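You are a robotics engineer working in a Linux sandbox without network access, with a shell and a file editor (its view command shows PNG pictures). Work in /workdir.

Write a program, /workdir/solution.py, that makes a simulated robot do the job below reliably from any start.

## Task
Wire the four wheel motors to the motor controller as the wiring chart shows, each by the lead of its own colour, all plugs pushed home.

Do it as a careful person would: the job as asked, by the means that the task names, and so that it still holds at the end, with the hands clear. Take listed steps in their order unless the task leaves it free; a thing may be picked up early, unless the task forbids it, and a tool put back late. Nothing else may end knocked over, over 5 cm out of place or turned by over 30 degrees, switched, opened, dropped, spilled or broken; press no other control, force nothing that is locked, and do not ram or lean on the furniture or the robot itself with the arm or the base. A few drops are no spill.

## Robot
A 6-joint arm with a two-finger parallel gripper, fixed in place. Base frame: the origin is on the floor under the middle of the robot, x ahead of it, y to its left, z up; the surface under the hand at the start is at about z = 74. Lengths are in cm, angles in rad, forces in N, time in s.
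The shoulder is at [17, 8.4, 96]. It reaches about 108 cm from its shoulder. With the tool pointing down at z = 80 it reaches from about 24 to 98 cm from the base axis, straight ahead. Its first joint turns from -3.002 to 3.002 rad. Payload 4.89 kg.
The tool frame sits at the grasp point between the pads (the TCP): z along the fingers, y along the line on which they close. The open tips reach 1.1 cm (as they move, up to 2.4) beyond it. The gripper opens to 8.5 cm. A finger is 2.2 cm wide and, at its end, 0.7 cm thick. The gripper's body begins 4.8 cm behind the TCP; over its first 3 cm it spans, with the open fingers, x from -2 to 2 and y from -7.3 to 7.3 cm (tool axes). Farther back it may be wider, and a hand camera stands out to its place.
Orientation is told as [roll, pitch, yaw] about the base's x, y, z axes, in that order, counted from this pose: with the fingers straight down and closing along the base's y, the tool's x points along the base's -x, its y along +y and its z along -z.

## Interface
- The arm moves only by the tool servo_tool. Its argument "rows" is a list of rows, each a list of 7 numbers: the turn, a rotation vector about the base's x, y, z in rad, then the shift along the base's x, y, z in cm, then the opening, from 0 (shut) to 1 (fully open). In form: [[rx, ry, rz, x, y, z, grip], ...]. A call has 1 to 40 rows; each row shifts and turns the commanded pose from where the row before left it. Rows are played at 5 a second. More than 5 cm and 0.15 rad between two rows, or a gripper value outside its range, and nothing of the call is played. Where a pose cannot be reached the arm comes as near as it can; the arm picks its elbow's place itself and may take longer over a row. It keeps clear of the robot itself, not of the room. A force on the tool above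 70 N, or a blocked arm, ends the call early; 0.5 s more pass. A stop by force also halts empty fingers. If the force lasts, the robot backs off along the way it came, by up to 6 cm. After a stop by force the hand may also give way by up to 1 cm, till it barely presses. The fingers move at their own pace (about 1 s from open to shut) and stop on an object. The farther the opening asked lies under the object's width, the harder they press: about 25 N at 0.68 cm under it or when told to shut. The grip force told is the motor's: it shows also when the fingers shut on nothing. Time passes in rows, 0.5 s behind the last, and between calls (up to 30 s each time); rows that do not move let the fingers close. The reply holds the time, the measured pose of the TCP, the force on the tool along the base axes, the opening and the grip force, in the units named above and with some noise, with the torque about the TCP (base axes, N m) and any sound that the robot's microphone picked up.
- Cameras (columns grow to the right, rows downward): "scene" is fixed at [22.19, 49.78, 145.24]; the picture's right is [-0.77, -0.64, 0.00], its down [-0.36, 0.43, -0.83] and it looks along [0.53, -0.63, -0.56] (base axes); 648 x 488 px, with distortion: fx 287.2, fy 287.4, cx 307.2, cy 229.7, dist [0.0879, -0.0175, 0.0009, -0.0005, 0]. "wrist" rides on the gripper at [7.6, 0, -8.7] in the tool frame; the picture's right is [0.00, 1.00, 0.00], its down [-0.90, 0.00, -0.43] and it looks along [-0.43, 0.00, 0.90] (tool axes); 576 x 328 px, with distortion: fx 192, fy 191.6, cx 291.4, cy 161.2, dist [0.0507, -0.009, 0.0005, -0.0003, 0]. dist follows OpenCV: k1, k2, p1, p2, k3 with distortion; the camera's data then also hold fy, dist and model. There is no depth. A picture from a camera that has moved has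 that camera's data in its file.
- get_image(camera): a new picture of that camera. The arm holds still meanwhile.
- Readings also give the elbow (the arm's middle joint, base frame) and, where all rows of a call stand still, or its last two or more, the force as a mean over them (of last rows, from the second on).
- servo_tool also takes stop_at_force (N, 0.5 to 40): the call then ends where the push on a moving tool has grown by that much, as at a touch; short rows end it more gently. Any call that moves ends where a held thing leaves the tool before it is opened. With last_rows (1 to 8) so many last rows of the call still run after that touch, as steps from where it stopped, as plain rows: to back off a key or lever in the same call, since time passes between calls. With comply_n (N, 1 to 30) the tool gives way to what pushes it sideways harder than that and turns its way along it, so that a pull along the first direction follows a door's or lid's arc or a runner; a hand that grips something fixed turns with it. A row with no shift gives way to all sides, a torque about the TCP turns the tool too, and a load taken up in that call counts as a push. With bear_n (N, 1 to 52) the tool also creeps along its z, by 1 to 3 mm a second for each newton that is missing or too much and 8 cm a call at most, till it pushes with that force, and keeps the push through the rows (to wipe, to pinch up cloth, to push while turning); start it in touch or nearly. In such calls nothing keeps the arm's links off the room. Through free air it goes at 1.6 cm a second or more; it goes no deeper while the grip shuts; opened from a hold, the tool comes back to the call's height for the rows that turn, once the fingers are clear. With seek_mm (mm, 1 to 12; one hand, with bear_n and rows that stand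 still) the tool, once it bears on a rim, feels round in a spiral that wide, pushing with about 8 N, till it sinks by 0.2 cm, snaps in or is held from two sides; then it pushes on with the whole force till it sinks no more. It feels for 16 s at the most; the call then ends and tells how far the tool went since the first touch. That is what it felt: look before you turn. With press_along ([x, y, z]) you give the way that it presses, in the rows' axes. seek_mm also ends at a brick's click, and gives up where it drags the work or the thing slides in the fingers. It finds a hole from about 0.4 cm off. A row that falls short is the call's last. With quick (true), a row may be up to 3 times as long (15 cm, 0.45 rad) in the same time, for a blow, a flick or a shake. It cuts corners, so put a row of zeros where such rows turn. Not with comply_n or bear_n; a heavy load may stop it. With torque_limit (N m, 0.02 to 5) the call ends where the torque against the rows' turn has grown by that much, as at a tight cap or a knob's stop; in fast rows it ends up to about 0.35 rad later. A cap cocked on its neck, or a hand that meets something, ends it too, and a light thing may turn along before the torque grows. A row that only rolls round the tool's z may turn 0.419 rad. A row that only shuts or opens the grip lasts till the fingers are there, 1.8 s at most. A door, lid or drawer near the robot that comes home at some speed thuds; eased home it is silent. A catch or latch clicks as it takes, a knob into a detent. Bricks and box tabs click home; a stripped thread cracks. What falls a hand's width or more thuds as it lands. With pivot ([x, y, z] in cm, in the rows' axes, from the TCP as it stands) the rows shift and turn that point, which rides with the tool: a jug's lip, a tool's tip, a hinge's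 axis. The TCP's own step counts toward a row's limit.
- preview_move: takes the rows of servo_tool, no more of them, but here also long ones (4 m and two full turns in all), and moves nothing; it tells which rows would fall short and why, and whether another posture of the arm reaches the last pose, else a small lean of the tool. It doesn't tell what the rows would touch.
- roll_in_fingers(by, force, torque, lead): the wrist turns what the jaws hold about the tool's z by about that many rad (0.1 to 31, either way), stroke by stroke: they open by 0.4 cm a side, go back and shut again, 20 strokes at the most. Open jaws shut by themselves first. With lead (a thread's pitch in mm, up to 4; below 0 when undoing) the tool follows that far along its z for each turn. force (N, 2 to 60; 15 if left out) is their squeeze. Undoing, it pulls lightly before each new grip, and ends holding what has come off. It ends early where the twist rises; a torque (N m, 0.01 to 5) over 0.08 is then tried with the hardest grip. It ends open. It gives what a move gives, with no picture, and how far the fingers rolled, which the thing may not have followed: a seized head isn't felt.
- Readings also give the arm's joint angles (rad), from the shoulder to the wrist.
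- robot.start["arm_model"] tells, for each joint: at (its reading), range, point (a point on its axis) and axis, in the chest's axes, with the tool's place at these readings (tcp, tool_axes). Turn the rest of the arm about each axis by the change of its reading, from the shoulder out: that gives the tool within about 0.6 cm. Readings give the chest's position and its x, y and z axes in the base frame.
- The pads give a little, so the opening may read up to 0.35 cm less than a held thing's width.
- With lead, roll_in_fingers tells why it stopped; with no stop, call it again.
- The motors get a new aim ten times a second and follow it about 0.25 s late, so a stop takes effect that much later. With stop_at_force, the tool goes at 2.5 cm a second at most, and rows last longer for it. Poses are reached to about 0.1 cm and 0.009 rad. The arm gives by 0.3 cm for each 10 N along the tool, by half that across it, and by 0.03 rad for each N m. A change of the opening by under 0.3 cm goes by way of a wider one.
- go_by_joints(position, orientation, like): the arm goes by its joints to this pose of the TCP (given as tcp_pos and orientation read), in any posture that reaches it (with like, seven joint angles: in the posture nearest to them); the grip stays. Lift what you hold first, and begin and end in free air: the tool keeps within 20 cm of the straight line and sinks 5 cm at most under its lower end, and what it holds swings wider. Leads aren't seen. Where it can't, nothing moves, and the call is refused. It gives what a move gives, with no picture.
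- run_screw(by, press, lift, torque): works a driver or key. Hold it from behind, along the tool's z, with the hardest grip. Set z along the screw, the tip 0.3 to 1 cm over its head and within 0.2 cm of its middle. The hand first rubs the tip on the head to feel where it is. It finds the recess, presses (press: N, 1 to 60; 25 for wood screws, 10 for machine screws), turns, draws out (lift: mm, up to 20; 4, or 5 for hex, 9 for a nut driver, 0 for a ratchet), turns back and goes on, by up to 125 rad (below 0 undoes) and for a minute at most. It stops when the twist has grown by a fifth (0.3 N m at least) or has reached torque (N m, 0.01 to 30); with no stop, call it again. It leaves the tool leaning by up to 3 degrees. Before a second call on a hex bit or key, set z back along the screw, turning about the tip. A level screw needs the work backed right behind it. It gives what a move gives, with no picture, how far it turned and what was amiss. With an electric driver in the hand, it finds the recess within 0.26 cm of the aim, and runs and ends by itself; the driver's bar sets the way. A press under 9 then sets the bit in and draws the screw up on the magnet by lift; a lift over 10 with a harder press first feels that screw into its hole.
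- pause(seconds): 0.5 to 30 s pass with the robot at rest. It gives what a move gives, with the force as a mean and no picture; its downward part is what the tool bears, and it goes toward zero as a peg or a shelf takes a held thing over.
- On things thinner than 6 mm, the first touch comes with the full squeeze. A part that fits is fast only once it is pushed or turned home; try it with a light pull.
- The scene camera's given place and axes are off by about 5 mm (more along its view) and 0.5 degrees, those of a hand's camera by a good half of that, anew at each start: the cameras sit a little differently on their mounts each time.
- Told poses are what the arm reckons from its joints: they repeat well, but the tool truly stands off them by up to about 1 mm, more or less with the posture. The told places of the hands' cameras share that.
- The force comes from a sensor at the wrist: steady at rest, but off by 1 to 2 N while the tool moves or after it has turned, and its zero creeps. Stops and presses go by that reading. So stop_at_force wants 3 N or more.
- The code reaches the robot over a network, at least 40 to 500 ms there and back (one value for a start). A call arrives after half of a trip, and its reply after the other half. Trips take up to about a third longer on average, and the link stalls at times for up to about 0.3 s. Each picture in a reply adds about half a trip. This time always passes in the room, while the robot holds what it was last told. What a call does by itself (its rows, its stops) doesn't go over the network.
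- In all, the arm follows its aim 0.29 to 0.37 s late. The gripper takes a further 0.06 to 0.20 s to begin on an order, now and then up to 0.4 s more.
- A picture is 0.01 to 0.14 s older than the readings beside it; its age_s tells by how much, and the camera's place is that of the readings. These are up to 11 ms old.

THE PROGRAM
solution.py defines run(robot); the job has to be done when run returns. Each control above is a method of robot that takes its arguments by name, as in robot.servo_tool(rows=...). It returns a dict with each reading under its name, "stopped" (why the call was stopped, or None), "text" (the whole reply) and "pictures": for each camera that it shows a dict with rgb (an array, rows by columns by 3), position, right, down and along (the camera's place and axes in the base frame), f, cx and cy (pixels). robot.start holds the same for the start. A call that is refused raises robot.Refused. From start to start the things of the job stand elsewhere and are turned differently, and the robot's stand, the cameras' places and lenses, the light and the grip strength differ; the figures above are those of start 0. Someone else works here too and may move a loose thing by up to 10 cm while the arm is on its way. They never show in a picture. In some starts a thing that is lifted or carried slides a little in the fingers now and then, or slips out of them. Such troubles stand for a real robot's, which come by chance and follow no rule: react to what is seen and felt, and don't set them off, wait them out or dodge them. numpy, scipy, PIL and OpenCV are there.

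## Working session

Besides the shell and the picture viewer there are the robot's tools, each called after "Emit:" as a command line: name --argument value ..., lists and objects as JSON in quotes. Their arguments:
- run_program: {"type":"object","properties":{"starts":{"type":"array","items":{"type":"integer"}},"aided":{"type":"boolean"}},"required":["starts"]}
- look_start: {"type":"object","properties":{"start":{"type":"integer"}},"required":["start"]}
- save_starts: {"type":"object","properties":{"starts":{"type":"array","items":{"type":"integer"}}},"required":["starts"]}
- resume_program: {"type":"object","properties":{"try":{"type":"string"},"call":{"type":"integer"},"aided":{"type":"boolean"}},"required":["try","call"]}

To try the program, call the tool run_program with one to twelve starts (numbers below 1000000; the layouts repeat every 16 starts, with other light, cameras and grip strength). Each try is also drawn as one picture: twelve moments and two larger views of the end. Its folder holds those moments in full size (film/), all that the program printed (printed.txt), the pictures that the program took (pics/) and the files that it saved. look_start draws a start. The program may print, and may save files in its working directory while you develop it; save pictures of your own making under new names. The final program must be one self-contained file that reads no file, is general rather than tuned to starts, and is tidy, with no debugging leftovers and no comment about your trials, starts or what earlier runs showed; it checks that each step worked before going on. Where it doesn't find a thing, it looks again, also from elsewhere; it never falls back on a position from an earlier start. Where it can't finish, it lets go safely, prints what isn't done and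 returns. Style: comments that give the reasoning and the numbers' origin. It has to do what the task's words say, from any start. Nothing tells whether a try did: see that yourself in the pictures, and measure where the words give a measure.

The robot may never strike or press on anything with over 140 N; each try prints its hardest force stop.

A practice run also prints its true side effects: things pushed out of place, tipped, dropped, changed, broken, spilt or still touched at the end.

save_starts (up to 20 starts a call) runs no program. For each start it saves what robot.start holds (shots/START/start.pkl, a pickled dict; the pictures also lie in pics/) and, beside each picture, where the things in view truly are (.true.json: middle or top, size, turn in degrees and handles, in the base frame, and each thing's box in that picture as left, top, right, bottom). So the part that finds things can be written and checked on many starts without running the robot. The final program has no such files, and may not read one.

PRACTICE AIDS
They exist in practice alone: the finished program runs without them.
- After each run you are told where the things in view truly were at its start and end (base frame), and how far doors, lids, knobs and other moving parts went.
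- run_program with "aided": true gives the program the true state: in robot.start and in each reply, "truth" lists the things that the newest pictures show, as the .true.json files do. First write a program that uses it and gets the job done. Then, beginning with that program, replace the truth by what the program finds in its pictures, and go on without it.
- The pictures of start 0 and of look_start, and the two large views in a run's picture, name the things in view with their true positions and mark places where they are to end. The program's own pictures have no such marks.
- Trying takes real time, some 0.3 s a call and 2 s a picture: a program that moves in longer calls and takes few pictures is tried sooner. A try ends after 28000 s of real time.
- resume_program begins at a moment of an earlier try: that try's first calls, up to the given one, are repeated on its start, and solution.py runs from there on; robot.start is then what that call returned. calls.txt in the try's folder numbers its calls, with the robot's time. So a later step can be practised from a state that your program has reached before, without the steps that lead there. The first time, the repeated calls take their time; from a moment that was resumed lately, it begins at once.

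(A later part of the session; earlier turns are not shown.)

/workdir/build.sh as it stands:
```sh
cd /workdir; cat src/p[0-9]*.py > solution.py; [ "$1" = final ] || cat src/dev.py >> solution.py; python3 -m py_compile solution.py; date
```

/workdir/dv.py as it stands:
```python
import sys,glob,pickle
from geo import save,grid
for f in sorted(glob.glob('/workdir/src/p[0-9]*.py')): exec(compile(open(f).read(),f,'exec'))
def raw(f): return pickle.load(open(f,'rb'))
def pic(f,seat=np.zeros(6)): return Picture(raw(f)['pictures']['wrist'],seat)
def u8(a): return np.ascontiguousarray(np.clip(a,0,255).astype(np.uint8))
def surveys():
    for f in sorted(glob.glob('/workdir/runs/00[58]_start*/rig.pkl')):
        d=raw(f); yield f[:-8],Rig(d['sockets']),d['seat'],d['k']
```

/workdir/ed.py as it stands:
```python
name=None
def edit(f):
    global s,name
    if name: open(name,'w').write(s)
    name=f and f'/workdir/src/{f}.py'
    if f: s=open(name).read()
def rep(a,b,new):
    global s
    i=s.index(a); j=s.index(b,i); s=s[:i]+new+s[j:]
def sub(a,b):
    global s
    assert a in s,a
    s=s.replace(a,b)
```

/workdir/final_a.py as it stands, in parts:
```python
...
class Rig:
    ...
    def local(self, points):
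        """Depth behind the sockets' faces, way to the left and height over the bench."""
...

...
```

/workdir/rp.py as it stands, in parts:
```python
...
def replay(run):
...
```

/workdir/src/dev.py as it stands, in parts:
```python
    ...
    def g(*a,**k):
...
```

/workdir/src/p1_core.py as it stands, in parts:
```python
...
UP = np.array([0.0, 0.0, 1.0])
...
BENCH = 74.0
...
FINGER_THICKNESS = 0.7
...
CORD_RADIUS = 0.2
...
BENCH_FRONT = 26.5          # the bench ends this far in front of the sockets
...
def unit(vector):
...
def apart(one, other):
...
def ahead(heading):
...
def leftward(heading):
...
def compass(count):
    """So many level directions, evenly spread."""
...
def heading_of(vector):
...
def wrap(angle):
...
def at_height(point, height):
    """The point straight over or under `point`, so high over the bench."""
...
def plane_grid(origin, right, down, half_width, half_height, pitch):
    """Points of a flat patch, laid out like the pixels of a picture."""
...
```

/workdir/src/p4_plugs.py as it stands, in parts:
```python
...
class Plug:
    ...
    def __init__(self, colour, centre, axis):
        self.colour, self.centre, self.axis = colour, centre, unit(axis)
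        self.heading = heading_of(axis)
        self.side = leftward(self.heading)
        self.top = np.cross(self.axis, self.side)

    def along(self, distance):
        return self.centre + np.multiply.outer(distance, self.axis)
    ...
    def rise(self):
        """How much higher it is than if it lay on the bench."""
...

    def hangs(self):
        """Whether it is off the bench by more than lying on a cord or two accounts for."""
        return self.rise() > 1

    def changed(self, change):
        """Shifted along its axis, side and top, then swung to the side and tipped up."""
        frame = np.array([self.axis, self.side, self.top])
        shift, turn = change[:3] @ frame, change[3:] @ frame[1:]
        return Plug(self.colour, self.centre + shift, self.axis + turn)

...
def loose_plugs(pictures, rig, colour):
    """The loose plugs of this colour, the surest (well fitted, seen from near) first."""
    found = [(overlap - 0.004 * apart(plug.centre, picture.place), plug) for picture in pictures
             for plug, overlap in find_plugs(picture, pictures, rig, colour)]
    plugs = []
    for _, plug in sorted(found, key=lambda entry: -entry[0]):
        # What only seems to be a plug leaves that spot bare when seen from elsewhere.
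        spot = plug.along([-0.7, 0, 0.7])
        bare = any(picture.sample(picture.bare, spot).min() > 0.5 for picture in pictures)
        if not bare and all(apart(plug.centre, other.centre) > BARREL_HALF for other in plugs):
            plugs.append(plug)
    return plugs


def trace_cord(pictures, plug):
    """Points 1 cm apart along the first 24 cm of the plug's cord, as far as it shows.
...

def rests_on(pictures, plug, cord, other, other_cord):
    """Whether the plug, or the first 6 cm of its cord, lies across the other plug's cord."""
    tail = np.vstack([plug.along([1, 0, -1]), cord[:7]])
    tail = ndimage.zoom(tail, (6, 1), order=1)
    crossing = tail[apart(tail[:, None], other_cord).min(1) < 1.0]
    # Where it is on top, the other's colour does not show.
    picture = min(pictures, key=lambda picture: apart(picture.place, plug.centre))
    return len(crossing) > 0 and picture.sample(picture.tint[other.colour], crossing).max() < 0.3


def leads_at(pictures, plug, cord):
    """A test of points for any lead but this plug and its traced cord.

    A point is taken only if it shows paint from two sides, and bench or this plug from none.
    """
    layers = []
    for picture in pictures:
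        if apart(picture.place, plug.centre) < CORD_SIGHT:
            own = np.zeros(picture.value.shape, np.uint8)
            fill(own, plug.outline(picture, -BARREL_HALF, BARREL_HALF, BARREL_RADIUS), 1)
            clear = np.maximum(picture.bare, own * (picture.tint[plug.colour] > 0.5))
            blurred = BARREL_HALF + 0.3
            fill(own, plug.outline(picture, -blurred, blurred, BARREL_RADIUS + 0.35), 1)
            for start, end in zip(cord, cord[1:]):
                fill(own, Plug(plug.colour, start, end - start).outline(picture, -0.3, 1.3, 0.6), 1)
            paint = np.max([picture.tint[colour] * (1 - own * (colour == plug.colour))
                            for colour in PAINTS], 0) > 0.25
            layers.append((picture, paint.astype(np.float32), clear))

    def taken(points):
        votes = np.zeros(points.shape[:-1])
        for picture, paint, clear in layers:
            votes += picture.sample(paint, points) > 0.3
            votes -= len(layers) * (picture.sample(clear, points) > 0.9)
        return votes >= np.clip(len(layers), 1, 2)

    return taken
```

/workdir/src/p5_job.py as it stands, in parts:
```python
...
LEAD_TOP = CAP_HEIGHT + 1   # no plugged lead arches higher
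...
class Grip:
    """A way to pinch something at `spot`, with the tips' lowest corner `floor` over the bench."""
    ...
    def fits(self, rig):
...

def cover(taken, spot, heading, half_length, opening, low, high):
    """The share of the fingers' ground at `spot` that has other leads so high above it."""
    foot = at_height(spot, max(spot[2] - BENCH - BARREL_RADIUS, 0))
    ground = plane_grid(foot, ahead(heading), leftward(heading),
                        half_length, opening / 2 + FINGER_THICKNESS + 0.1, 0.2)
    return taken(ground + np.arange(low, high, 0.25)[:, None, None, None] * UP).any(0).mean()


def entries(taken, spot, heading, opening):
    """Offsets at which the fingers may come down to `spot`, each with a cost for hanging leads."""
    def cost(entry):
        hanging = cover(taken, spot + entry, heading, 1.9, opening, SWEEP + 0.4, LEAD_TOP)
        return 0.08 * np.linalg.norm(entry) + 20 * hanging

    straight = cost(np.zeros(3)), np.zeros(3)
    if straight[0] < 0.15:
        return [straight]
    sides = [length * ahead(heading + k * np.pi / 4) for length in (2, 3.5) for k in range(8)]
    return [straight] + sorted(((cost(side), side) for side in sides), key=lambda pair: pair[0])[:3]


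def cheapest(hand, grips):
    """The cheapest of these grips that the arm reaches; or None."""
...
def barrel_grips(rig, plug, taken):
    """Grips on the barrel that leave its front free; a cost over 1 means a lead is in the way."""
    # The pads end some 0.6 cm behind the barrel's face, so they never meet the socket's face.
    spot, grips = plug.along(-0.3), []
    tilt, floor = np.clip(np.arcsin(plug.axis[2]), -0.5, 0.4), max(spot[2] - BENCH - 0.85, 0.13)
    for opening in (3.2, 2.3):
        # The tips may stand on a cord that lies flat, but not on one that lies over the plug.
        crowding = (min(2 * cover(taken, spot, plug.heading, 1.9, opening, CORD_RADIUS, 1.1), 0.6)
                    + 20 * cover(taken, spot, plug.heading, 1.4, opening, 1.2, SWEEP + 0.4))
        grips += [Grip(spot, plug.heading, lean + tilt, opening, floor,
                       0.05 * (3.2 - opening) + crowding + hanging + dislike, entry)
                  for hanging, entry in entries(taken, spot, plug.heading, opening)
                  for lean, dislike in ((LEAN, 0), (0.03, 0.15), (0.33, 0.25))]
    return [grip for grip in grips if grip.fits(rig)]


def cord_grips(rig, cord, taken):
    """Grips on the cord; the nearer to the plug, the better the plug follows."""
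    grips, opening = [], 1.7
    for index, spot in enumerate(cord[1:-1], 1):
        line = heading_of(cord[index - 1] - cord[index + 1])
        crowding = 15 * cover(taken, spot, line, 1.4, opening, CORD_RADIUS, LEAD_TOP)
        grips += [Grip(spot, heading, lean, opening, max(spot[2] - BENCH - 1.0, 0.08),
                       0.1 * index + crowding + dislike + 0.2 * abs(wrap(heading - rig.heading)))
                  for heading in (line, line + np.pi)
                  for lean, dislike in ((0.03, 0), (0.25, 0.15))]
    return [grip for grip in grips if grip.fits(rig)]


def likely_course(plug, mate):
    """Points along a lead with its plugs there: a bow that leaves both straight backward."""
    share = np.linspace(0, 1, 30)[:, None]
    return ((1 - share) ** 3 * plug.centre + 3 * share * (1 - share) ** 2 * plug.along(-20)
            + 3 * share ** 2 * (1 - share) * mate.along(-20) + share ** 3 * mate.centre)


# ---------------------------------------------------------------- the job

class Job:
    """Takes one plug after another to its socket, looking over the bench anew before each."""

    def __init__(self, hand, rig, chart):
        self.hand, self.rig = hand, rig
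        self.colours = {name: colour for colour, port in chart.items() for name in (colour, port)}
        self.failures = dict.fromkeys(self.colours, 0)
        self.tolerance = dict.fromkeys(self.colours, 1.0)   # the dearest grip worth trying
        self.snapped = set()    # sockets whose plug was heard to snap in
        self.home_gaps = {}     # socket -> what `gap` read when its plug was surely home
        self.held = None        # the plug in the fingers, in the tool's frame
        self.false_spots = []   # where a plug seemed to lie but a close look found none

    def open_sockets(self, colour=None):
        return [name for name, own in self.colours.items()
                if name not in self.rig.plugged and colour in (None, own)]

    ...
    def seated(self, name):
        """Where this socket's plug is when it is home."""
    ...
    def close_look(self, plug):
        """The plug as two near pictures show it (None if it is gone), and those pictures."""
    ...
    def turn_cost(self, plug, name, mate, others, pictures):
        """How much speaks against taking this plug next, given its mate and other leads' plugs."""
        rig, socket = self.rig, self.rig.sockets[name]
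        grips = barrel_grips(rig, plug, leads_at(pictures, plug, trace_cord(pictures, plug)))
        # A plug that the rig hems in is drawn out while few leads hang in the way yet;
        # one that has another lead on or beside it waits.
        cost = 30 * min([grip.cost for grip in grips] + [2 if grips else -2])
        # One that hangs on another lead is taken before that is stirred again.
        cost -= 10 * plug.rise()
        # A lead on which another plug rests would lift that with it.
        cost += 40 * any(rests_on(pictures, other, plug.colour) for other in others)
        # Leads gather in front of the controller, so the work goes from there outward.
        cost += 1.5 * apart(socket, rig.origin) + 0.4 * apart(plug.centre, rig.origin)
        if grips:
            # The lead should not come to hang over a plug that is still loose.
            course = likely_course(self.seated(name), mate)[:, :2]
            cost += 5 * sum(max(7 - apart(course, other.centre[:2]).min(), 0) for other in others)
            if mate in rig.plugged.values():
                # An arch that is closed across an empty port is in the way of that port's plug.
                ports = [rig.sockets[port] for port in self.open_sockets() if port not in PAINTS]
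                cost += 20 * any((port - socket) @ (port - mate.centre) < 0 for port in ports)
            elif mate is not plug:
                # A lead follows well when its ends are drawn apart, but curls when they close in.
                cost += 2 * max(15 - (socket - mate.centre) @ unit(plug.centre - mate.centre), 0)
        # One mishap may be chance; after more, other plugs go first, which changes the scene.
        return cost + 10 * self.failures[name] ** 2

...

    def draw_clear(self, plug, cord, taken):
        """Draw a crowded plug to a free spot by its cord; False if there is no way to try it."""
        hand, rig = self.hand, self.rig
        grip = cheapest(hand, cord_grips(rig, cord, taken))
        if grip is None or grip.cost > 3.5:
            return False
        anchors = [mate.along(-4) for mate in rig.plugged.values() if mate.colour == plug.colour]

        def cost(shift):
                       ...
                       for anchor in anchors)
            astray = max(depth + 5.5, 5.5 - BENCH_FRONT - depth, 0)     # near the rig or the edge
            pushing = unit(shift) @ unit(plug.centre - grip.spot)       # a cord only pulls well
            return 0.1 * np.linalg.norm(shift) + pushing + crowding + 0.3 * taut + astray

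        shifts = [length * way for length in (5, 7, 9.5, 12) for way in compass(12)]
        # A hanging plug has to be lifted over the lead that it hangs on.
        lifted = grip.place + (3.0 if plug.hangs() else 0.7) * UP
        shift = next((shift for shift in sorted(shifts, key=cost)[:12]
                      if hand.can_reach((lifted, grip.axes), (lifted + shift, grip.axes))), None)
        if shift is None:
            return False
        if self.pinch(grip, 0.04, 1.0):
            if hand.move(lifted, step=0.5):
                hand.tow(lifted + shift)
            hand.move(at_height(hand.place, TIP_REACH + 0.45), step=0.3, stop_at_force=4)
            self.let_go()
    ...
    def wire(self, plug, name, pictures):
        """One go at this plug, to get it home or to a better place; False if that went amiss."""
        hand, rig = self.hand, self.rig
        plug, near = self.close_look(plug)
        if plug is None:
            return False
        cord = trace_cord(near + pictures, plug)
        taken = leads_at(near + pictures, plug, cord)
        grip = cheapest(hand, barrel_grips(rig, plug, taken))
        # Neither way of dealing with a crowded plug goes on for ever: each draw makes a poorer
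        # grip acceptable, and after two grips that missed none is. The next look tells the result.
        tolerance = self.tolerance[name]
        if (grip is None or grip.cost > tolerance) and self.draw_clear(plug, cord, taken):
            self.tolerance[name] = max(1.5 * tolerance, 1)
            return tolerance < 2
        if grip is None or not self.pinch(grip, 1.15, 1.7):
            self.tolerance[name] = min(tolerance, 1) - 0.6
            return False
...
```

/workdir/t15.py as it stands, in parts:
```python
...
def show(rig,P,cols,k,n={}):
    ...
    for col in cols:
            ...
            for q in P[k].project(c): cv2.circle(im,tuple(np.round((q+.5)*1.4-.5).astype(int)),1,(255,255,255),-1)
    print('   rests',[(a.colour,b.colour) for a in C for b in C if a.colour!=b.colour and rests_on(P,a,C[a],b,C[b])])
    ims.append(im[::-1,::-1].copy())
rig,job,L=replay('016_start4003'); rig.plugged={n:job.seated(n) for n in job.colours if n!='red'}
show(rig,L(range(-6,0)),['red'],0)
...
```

View /workdir/v/a.png

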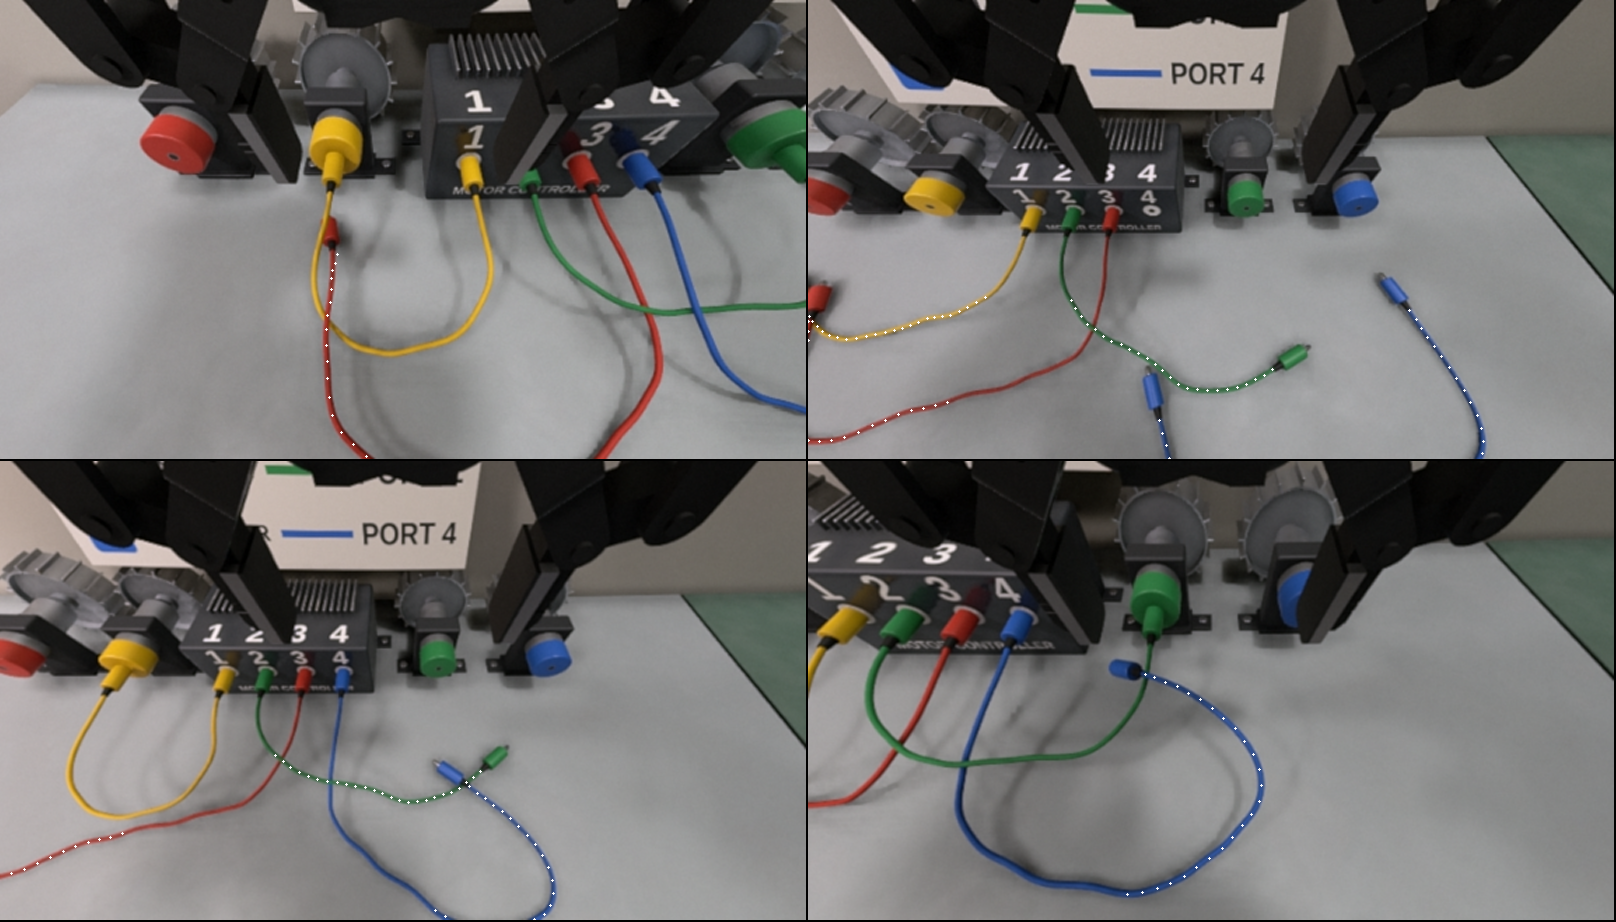

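```bash
cd /workdir && cat > e.py <<'EOF'
from ed import *
edit('p4_plugs')
sub('''def rests_on(pictures, plug, cord, other, other_cord):''','''def rests_on(pictures, plug, other):''')
sub('plug.along([1, 0, -1]), cord[:7]','plug.along([1, 0, -1]), plug.cord[:7]')
sub('apart(tail[:, None], other_cord).min(1) < 1.0]','(apart(tail[:, None], other.cord[1:]) < 1.0).any(1)]')
sub('''        self.top = np.cross(self.axis, self.side)
''','''        self.top = np.cross(self.axis, self.side)
        self.cord = None        # points along its cord, once that is traced
''')
sub('''def leads_at(pictures, plug, cord):
    """A test of points for any lead but this plug and its traced cord.
''','''def leads_at(pictures, plug, length=12):
    """A test of points for any lead but this plug and so many cm of its cord.
''')
sub('zip(cord, cord[1:])','zip(plug.cord, plug.cord[1:length + 1])')
sub('''            plugs.append(plug)
''','''            plug.cord = trace_cord(pictures, plug)
            plugs.append(plug)
''')
rep('''    def hangs(self):''','''    def changed(self''','')
edit('p5_job')
rep('def cord_grips','def likely_course','''def cord_grips(rig, cord, taken):
    """Grips on the cord; the nearer to the plug, the better the plug follows."""
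    grips, opening = [], 1.7
    for index, spot in enumerate(cord[1:-1], 1):
        line = heading_of(cord[index - 1] - cord[index + 1])
        # The tips go down to the bench, or well under a cord that is in the air.
        floor = max(spot[2] - BENCH - 1.5, 0.08)
        crowding = 15 * cover(taken, at_height(spot, floor), line, 1.4, opening, 0.12, LEAD_TOP)
        grips += [Grip(spot, heading, lean, opening, floor,
                       0.1 * index + crowding + dislike + 0.2 * abs(wrap(heading - rig.heading)))
                  for heading in (line, line + np.pi)
                  for lean, dislike in ((0.03, 0), (0.25, 0.15))]
    return [grip for grip in grips if grip.fits(rig)]


def draw_cost(rig, plug, spot, shift, taken):
    """How much speaks against shifting this spot of the plug's cord so."""
    # Held near the plug, the stiff cord takes it along; from 10 cm on it only pulls it after.
    reach, way = apart(spot, plug.centre), spot + shift - plug.centre
    stiff = np.clip((10 - reach) / 5, 0, 1)
    pull = unit(way) * max(np.linalg.norm(way) - reach, 0)
    goal = at_height(plug.centre + stiff * shift + (1 - stiff) * pull, 0)
    crowding = (4 * cover(taken, goal, plug.heading, 3.0, 5.0, CORD_RADIUS, 1.1)
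                + 12 * cover(taken, goal, plug.heading, 3.0, 5.0, 1.2, LEAD_TOP))
    # The fingers should not sweep through a hanging lead on their way either.
    crowding += 15 * sum(cover(taken, spot + share * shift, plug.heading, 2.0, 2.5, 1.6, LEAD_TOP)
                         for share in (0.4, 0.7, 1))
    # The shortest lead has 24 cm to spare between its plug and the boot of its seated end.
    anchors = [mate.along(-4) for mate in rig.plugged.values() if mate.colour == plug.colour]
    taut = sum(max(apart(spot + shift, anchor) - max(apart(spot, anchor), 24 - reach), 0)
               for anchor in anchors)
    depth = rig.local(goal)[0]
    astray = max(depth + 5.5, 5.5 - BENCH_FRONT - depth, 0)     # near the rig or the bench's edge
    pushing = unit(shift) @ unit(plug.centre - spot)            # a pushed cord buckles
    return 0.1 * np.linalg.norm(shift) + pushing + crowding + 0.3 * taut + astray


''')
rep('''    """The share of the fingers' ground''','''    return taken(ground''','''    """The share of the fingers' ground round `foot` that has other leads so high above it."""
    ground = plane_grid(foot, ahead(heading), leftward(heading),
                        half_length, opening / 2 + FINGER_THICKNESS + 0.1, 0.2)
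''')
sub('def cover(taken, spot,','def cover(taken, foot,')
sub('''def entries(taken, spot, heading, opening):
    """Offsets at which the fingers may come down to `spot`''','''def entries(taken, foot, heading, opening):
    """Offsets at which the fingers may come down to `foot`''')
sub('cover(taken, spot + entry,','cover(taken, foot + entry,')
sub('''    for opening in (3.2, 2.3):
''','''    foot = at_height(spot, plug.rise())
    for opening in (3.2, 2.3):
''')
sub('cover(taken, spot, plug.heading, 1.','cover(taken, foot, plug.heading, 1.')
sub('entries(taken, spot, plug.heading','entries(taken, foot, plug.heading')
sub('leads_at(pictures, plug, trace_cord(pictures, plug))','leads_at(pictures, plug)')
sub('rests_on(pictures, other, plug.colour)','rests_on(pictures, other, plug)')
rep('''    def draw_clear''','''        shift = next(''','''    def draw_clear(self, plug, pictures, limit):
        """Draw a crowded plug to a free spot by its cord; False if no grip within `limit` can."""
        hand, rig = self.hand, self.rig
        grip = cheapest(hand, cord_grips(rig, plug.cord, leads_at(pictures, plug, len(plug.cord))))
        if grip is None or grip.cost > limit:
            return False
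        taken = leads_at(pictures, plug, round(apart(grip.spot, plug.centre)) + 9)
        shifts = sorted((length * way for length in (5, 7, 9.5, 12) for way in compass(12)),
                        key=lambda shift: draw_cost(rig, plug, grip.spot, shift, taken))
        # A cord in the air is lifted off the lead that it may rest on.
        lifted = grip.place + (3.0 if grip.spot[2] > BENCH + 1.2 else 0.7) * UP
''')
sub('for shift in sorted(shifts, key=cost)[:12]','for shift in shifts[:12]')
rep('''        cord = trace_cord(near + pictures, plug)''','''        # Neither way of dealing''','''        pictures = near + pictures
        plug.cord = trace_cord(pictures, plug)
        grip = cheapest(hand, barrel_grips(rig, plug, leads_at(pictures, plug)))
''')
sub('''        if (grip is None or grip.cost > tolerance) and self.draw_clear(plug, cord, taken):
''','''        crowded = grip is None or grip.cost > tolerance
        if crowded and self.draw_clear(plug, pictures, 3.5 + 2 * self.failures[name]):
''')
edit(None)
EOF
python3 e.py; sed -i 's/rests_on(P,a,C\[a\],b,C\[b\])/rests_on(P,a,b)/' t15.py; python3 t15.py | grep rests; cat > t14.py <<'EOF'
from rp import *
rig,job,L=replay('016_start4003'); rig.plugged={n:job.seated(n) for n in job.colours if n!='red'}
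N=L([-6,-5]); O=L(range(-4,0))
it=iter(N); job.look_down=lambda *a:next(it)
p,_=job.close_look(loose_plugs(O,rig,'red')[0])
p.cord=trace_cord(N+O,p); G=sorted(cord_grips(rig,p.cord,leads_at(N+O,p,25)),key=lambda g:g.cost)
print([(rig.local(g.spot).round(1).tolist(),round(float(g.cost),1)) for g in G[:3]]); g=G[0]; tk=leads_at(N+O,p,round(apart(g.spot,p.centre))+9)
print(sorted((round(float(draw_cost(rig,p,g.spot,l*w,tk)),1),rig.local(rig.origin+l*w)[:2].round().tolist()) for l in (5,7,9.5,12) for w in compass(12))[:5])
EOF
python3 t14.py; cp v/016_start4003_rig.pkl runs/016_start4003/rig.pkl; sh build.sh; python3 rs.py 016_start4003 red; awk '/get_image/{n++; if(n==112) print}' runs/016_start4003/calls.txt
```

```text
   rests []
   rests [('red', 'yellow')]
   rests [('blue', 'green')]
   rests []
[([-16.1, 17.3, 2.4], 1.0), ([-17.0, 17.1, 2.3], 1.2), ([-16.1, 17.3, 2.4], 1.2)]
[(1.6, [-5.0, -5.0]), (1.6, [-4.0, -4.0]), (1.8, [-5.0, -1.0]), (2.0, [-3.0, -12.0]), (2.1, [-7.0, -7.0])]
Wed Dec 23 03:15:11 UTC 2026
448 791.0 s get_image
```

```bash
cd /workdir; ls; wc -l solution.py src/*.py; tail -30 solution.py
```

```text
__pycache__
build.sh
ch.sh
dc.py
dl.sh
dv.py
e.py
ed.py
final_a.py
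geo.py
lg.sh
lib0.py
m2.py
m3.py
mont.py
o1.txt
o2.txt
pics
rp.py
rs.py
runs
shots
solution.py
src
src_bak13
src_bak16
start0
t1.py
t10.py
t11.py
t12.py
t13.py
t14.py
t15.py
t2.py
t3.py
t4.py
t5.py
t6.py
t7.py
t8.py
t9.py
tr.py
v
  1407 solution.py
    48 src/dev.py
    22 src/dev_fault.py
    21 src/dev_survey.py
   292 src/p1_core.py
   205 src/p2_rig.py
    62 src/p3_chart.py
   262 src/p4_plugs.py
   530 src/p5_job.py
  2849 total
for _n in ('survey','read_chart','cheapest'): _w(globals(),_n)
_ch=Job.check_hold
def _ch2(s,*a):
    g=s.in_hand(); r=_ch(s,*a); q=s.in_hand(); T=[t for t in _S['truth'] or [] if t['name']==g.colour+' plug']
    pickle.dump(dict(g=(g.colour,g.centre,g.axis),pose=s.hand.measured()),open(f"H{_S['n']-1:03d}.pkl",'wb'))
    F=np.array([g.axis,g.side,g.top]); o=''
    if T: t=min(T,key=lambda t:np.linalg.norm(t['centre']-g.centre)); o=f"true {F@(t['centre']-g.centre)} tilt {t['tilt']}"
    _p('   hold: fit',F@(q.centre-g.centre),'tilt %.0f>%.0f'%(np.degrees(g.axis[2]),np.degrees(q.axis[2])),'held',s.held.centre,o); return r
Job.check_hold=_ch2
for _n in ('choices','close_look','gap','pinch','draw_clear','carry','check_hold','review','insert','lay_down','press_home','secure','wire'): _w(Job,_n)
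def run(robot):
    class Rb:
        def __getattr__(s,k): return getattr(robot,k)
        def servo_tool(s,**k):
            r=robot.servo_tool(**k); _S['t']=r['time']
            x=[l for l in r['text'].split('\n') if 'reach' in l or 'heard' in l or 'went since' in l]
            if r.get('heard') and 'snap' not in str(r['heard']): _S['ev'].append(f"{r['heard']}@{_S['n']}")
            if r['stopped'] or x: _p('      st',_S['rig'].local(np.array(r['tcp_pos'])) if _S['rig'] else '',{a:b for a,b in k.items() if a not in('rows','press_along')},(r['stopped'] or '').split(';')[0].replace('the force on the tool changed by as much as was asked','force')[11:70].replace('it sank and bears again, or is held from two sides','sank'),[l[-110:].replace('the tool went since the first touch','went') for l in x],'op',r['opening'],r.get('mean force',''))
            return r
        def get_image(s,camera):
            r=robot.get_image(camera=camera); _S['truth']=r.get('truth'); pickle.dump(r,open(f"L{_S['n']:03d}.pkl",'wb')); _S['n']+=1; return r
    t=time.process_time(); _run(Rb()); import resource; print('cpu %.0f mem %d'%(time.process_time()-t,resource.getrusage(0).ru_maxrss/1024),'pics',_S['n'],' '.join(_S['ev']))

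def survey(hand):
    hand.seat=np.array([0.0556351464198614, -0.09674029401693666, 0.25073112328709024, -0.0019005075531313695, -2.1837863163870872e-05, 0.0017829556911972922]); r=Rig({k:np.array(v) for k,v in {'red': [72.28580470620356, -27.09212511240197, 79.94526266469376], 'yellow': [63.09097655172597, -36.27516640135593, 79.94432737353966], 'green': [37.63089717574409, -61.726507919488625, 79.95285295602497], 'blue': [28.442819352608378, -70.92558078543033, 79.95009243199196], 0: [55.15665520652739, -44.251666362822185, 79.43949812708298], 1: [51.9621701714605, -47.430744957748445, 79.4473477470029], 2: [48.782065072477224, -50.60456857452724, 79.45049998638126], 3: [45.59409736513897, -53.78898661550805, 79.4487528532477]}.items()}); _S['rig']=r; pickle.dump(dict(sockets=r.sockets,seat=hand.seat,k=0),open('rig.pkl','wb')); return r
def read_chart(h,r): return dict(red=2,yellow=0,green=1,blue=3)
_wk=Job.work
def _wk2(s):
    s.rig.plugged={n:s.seated(n) for n in s.colours if n not in ['red']}; s.snapped=set(s.rig.plugged); s.home_gaps=dict.fromkeys(s.rig.plugged,0.06); _wk(s)
Job.work=_wk2
```

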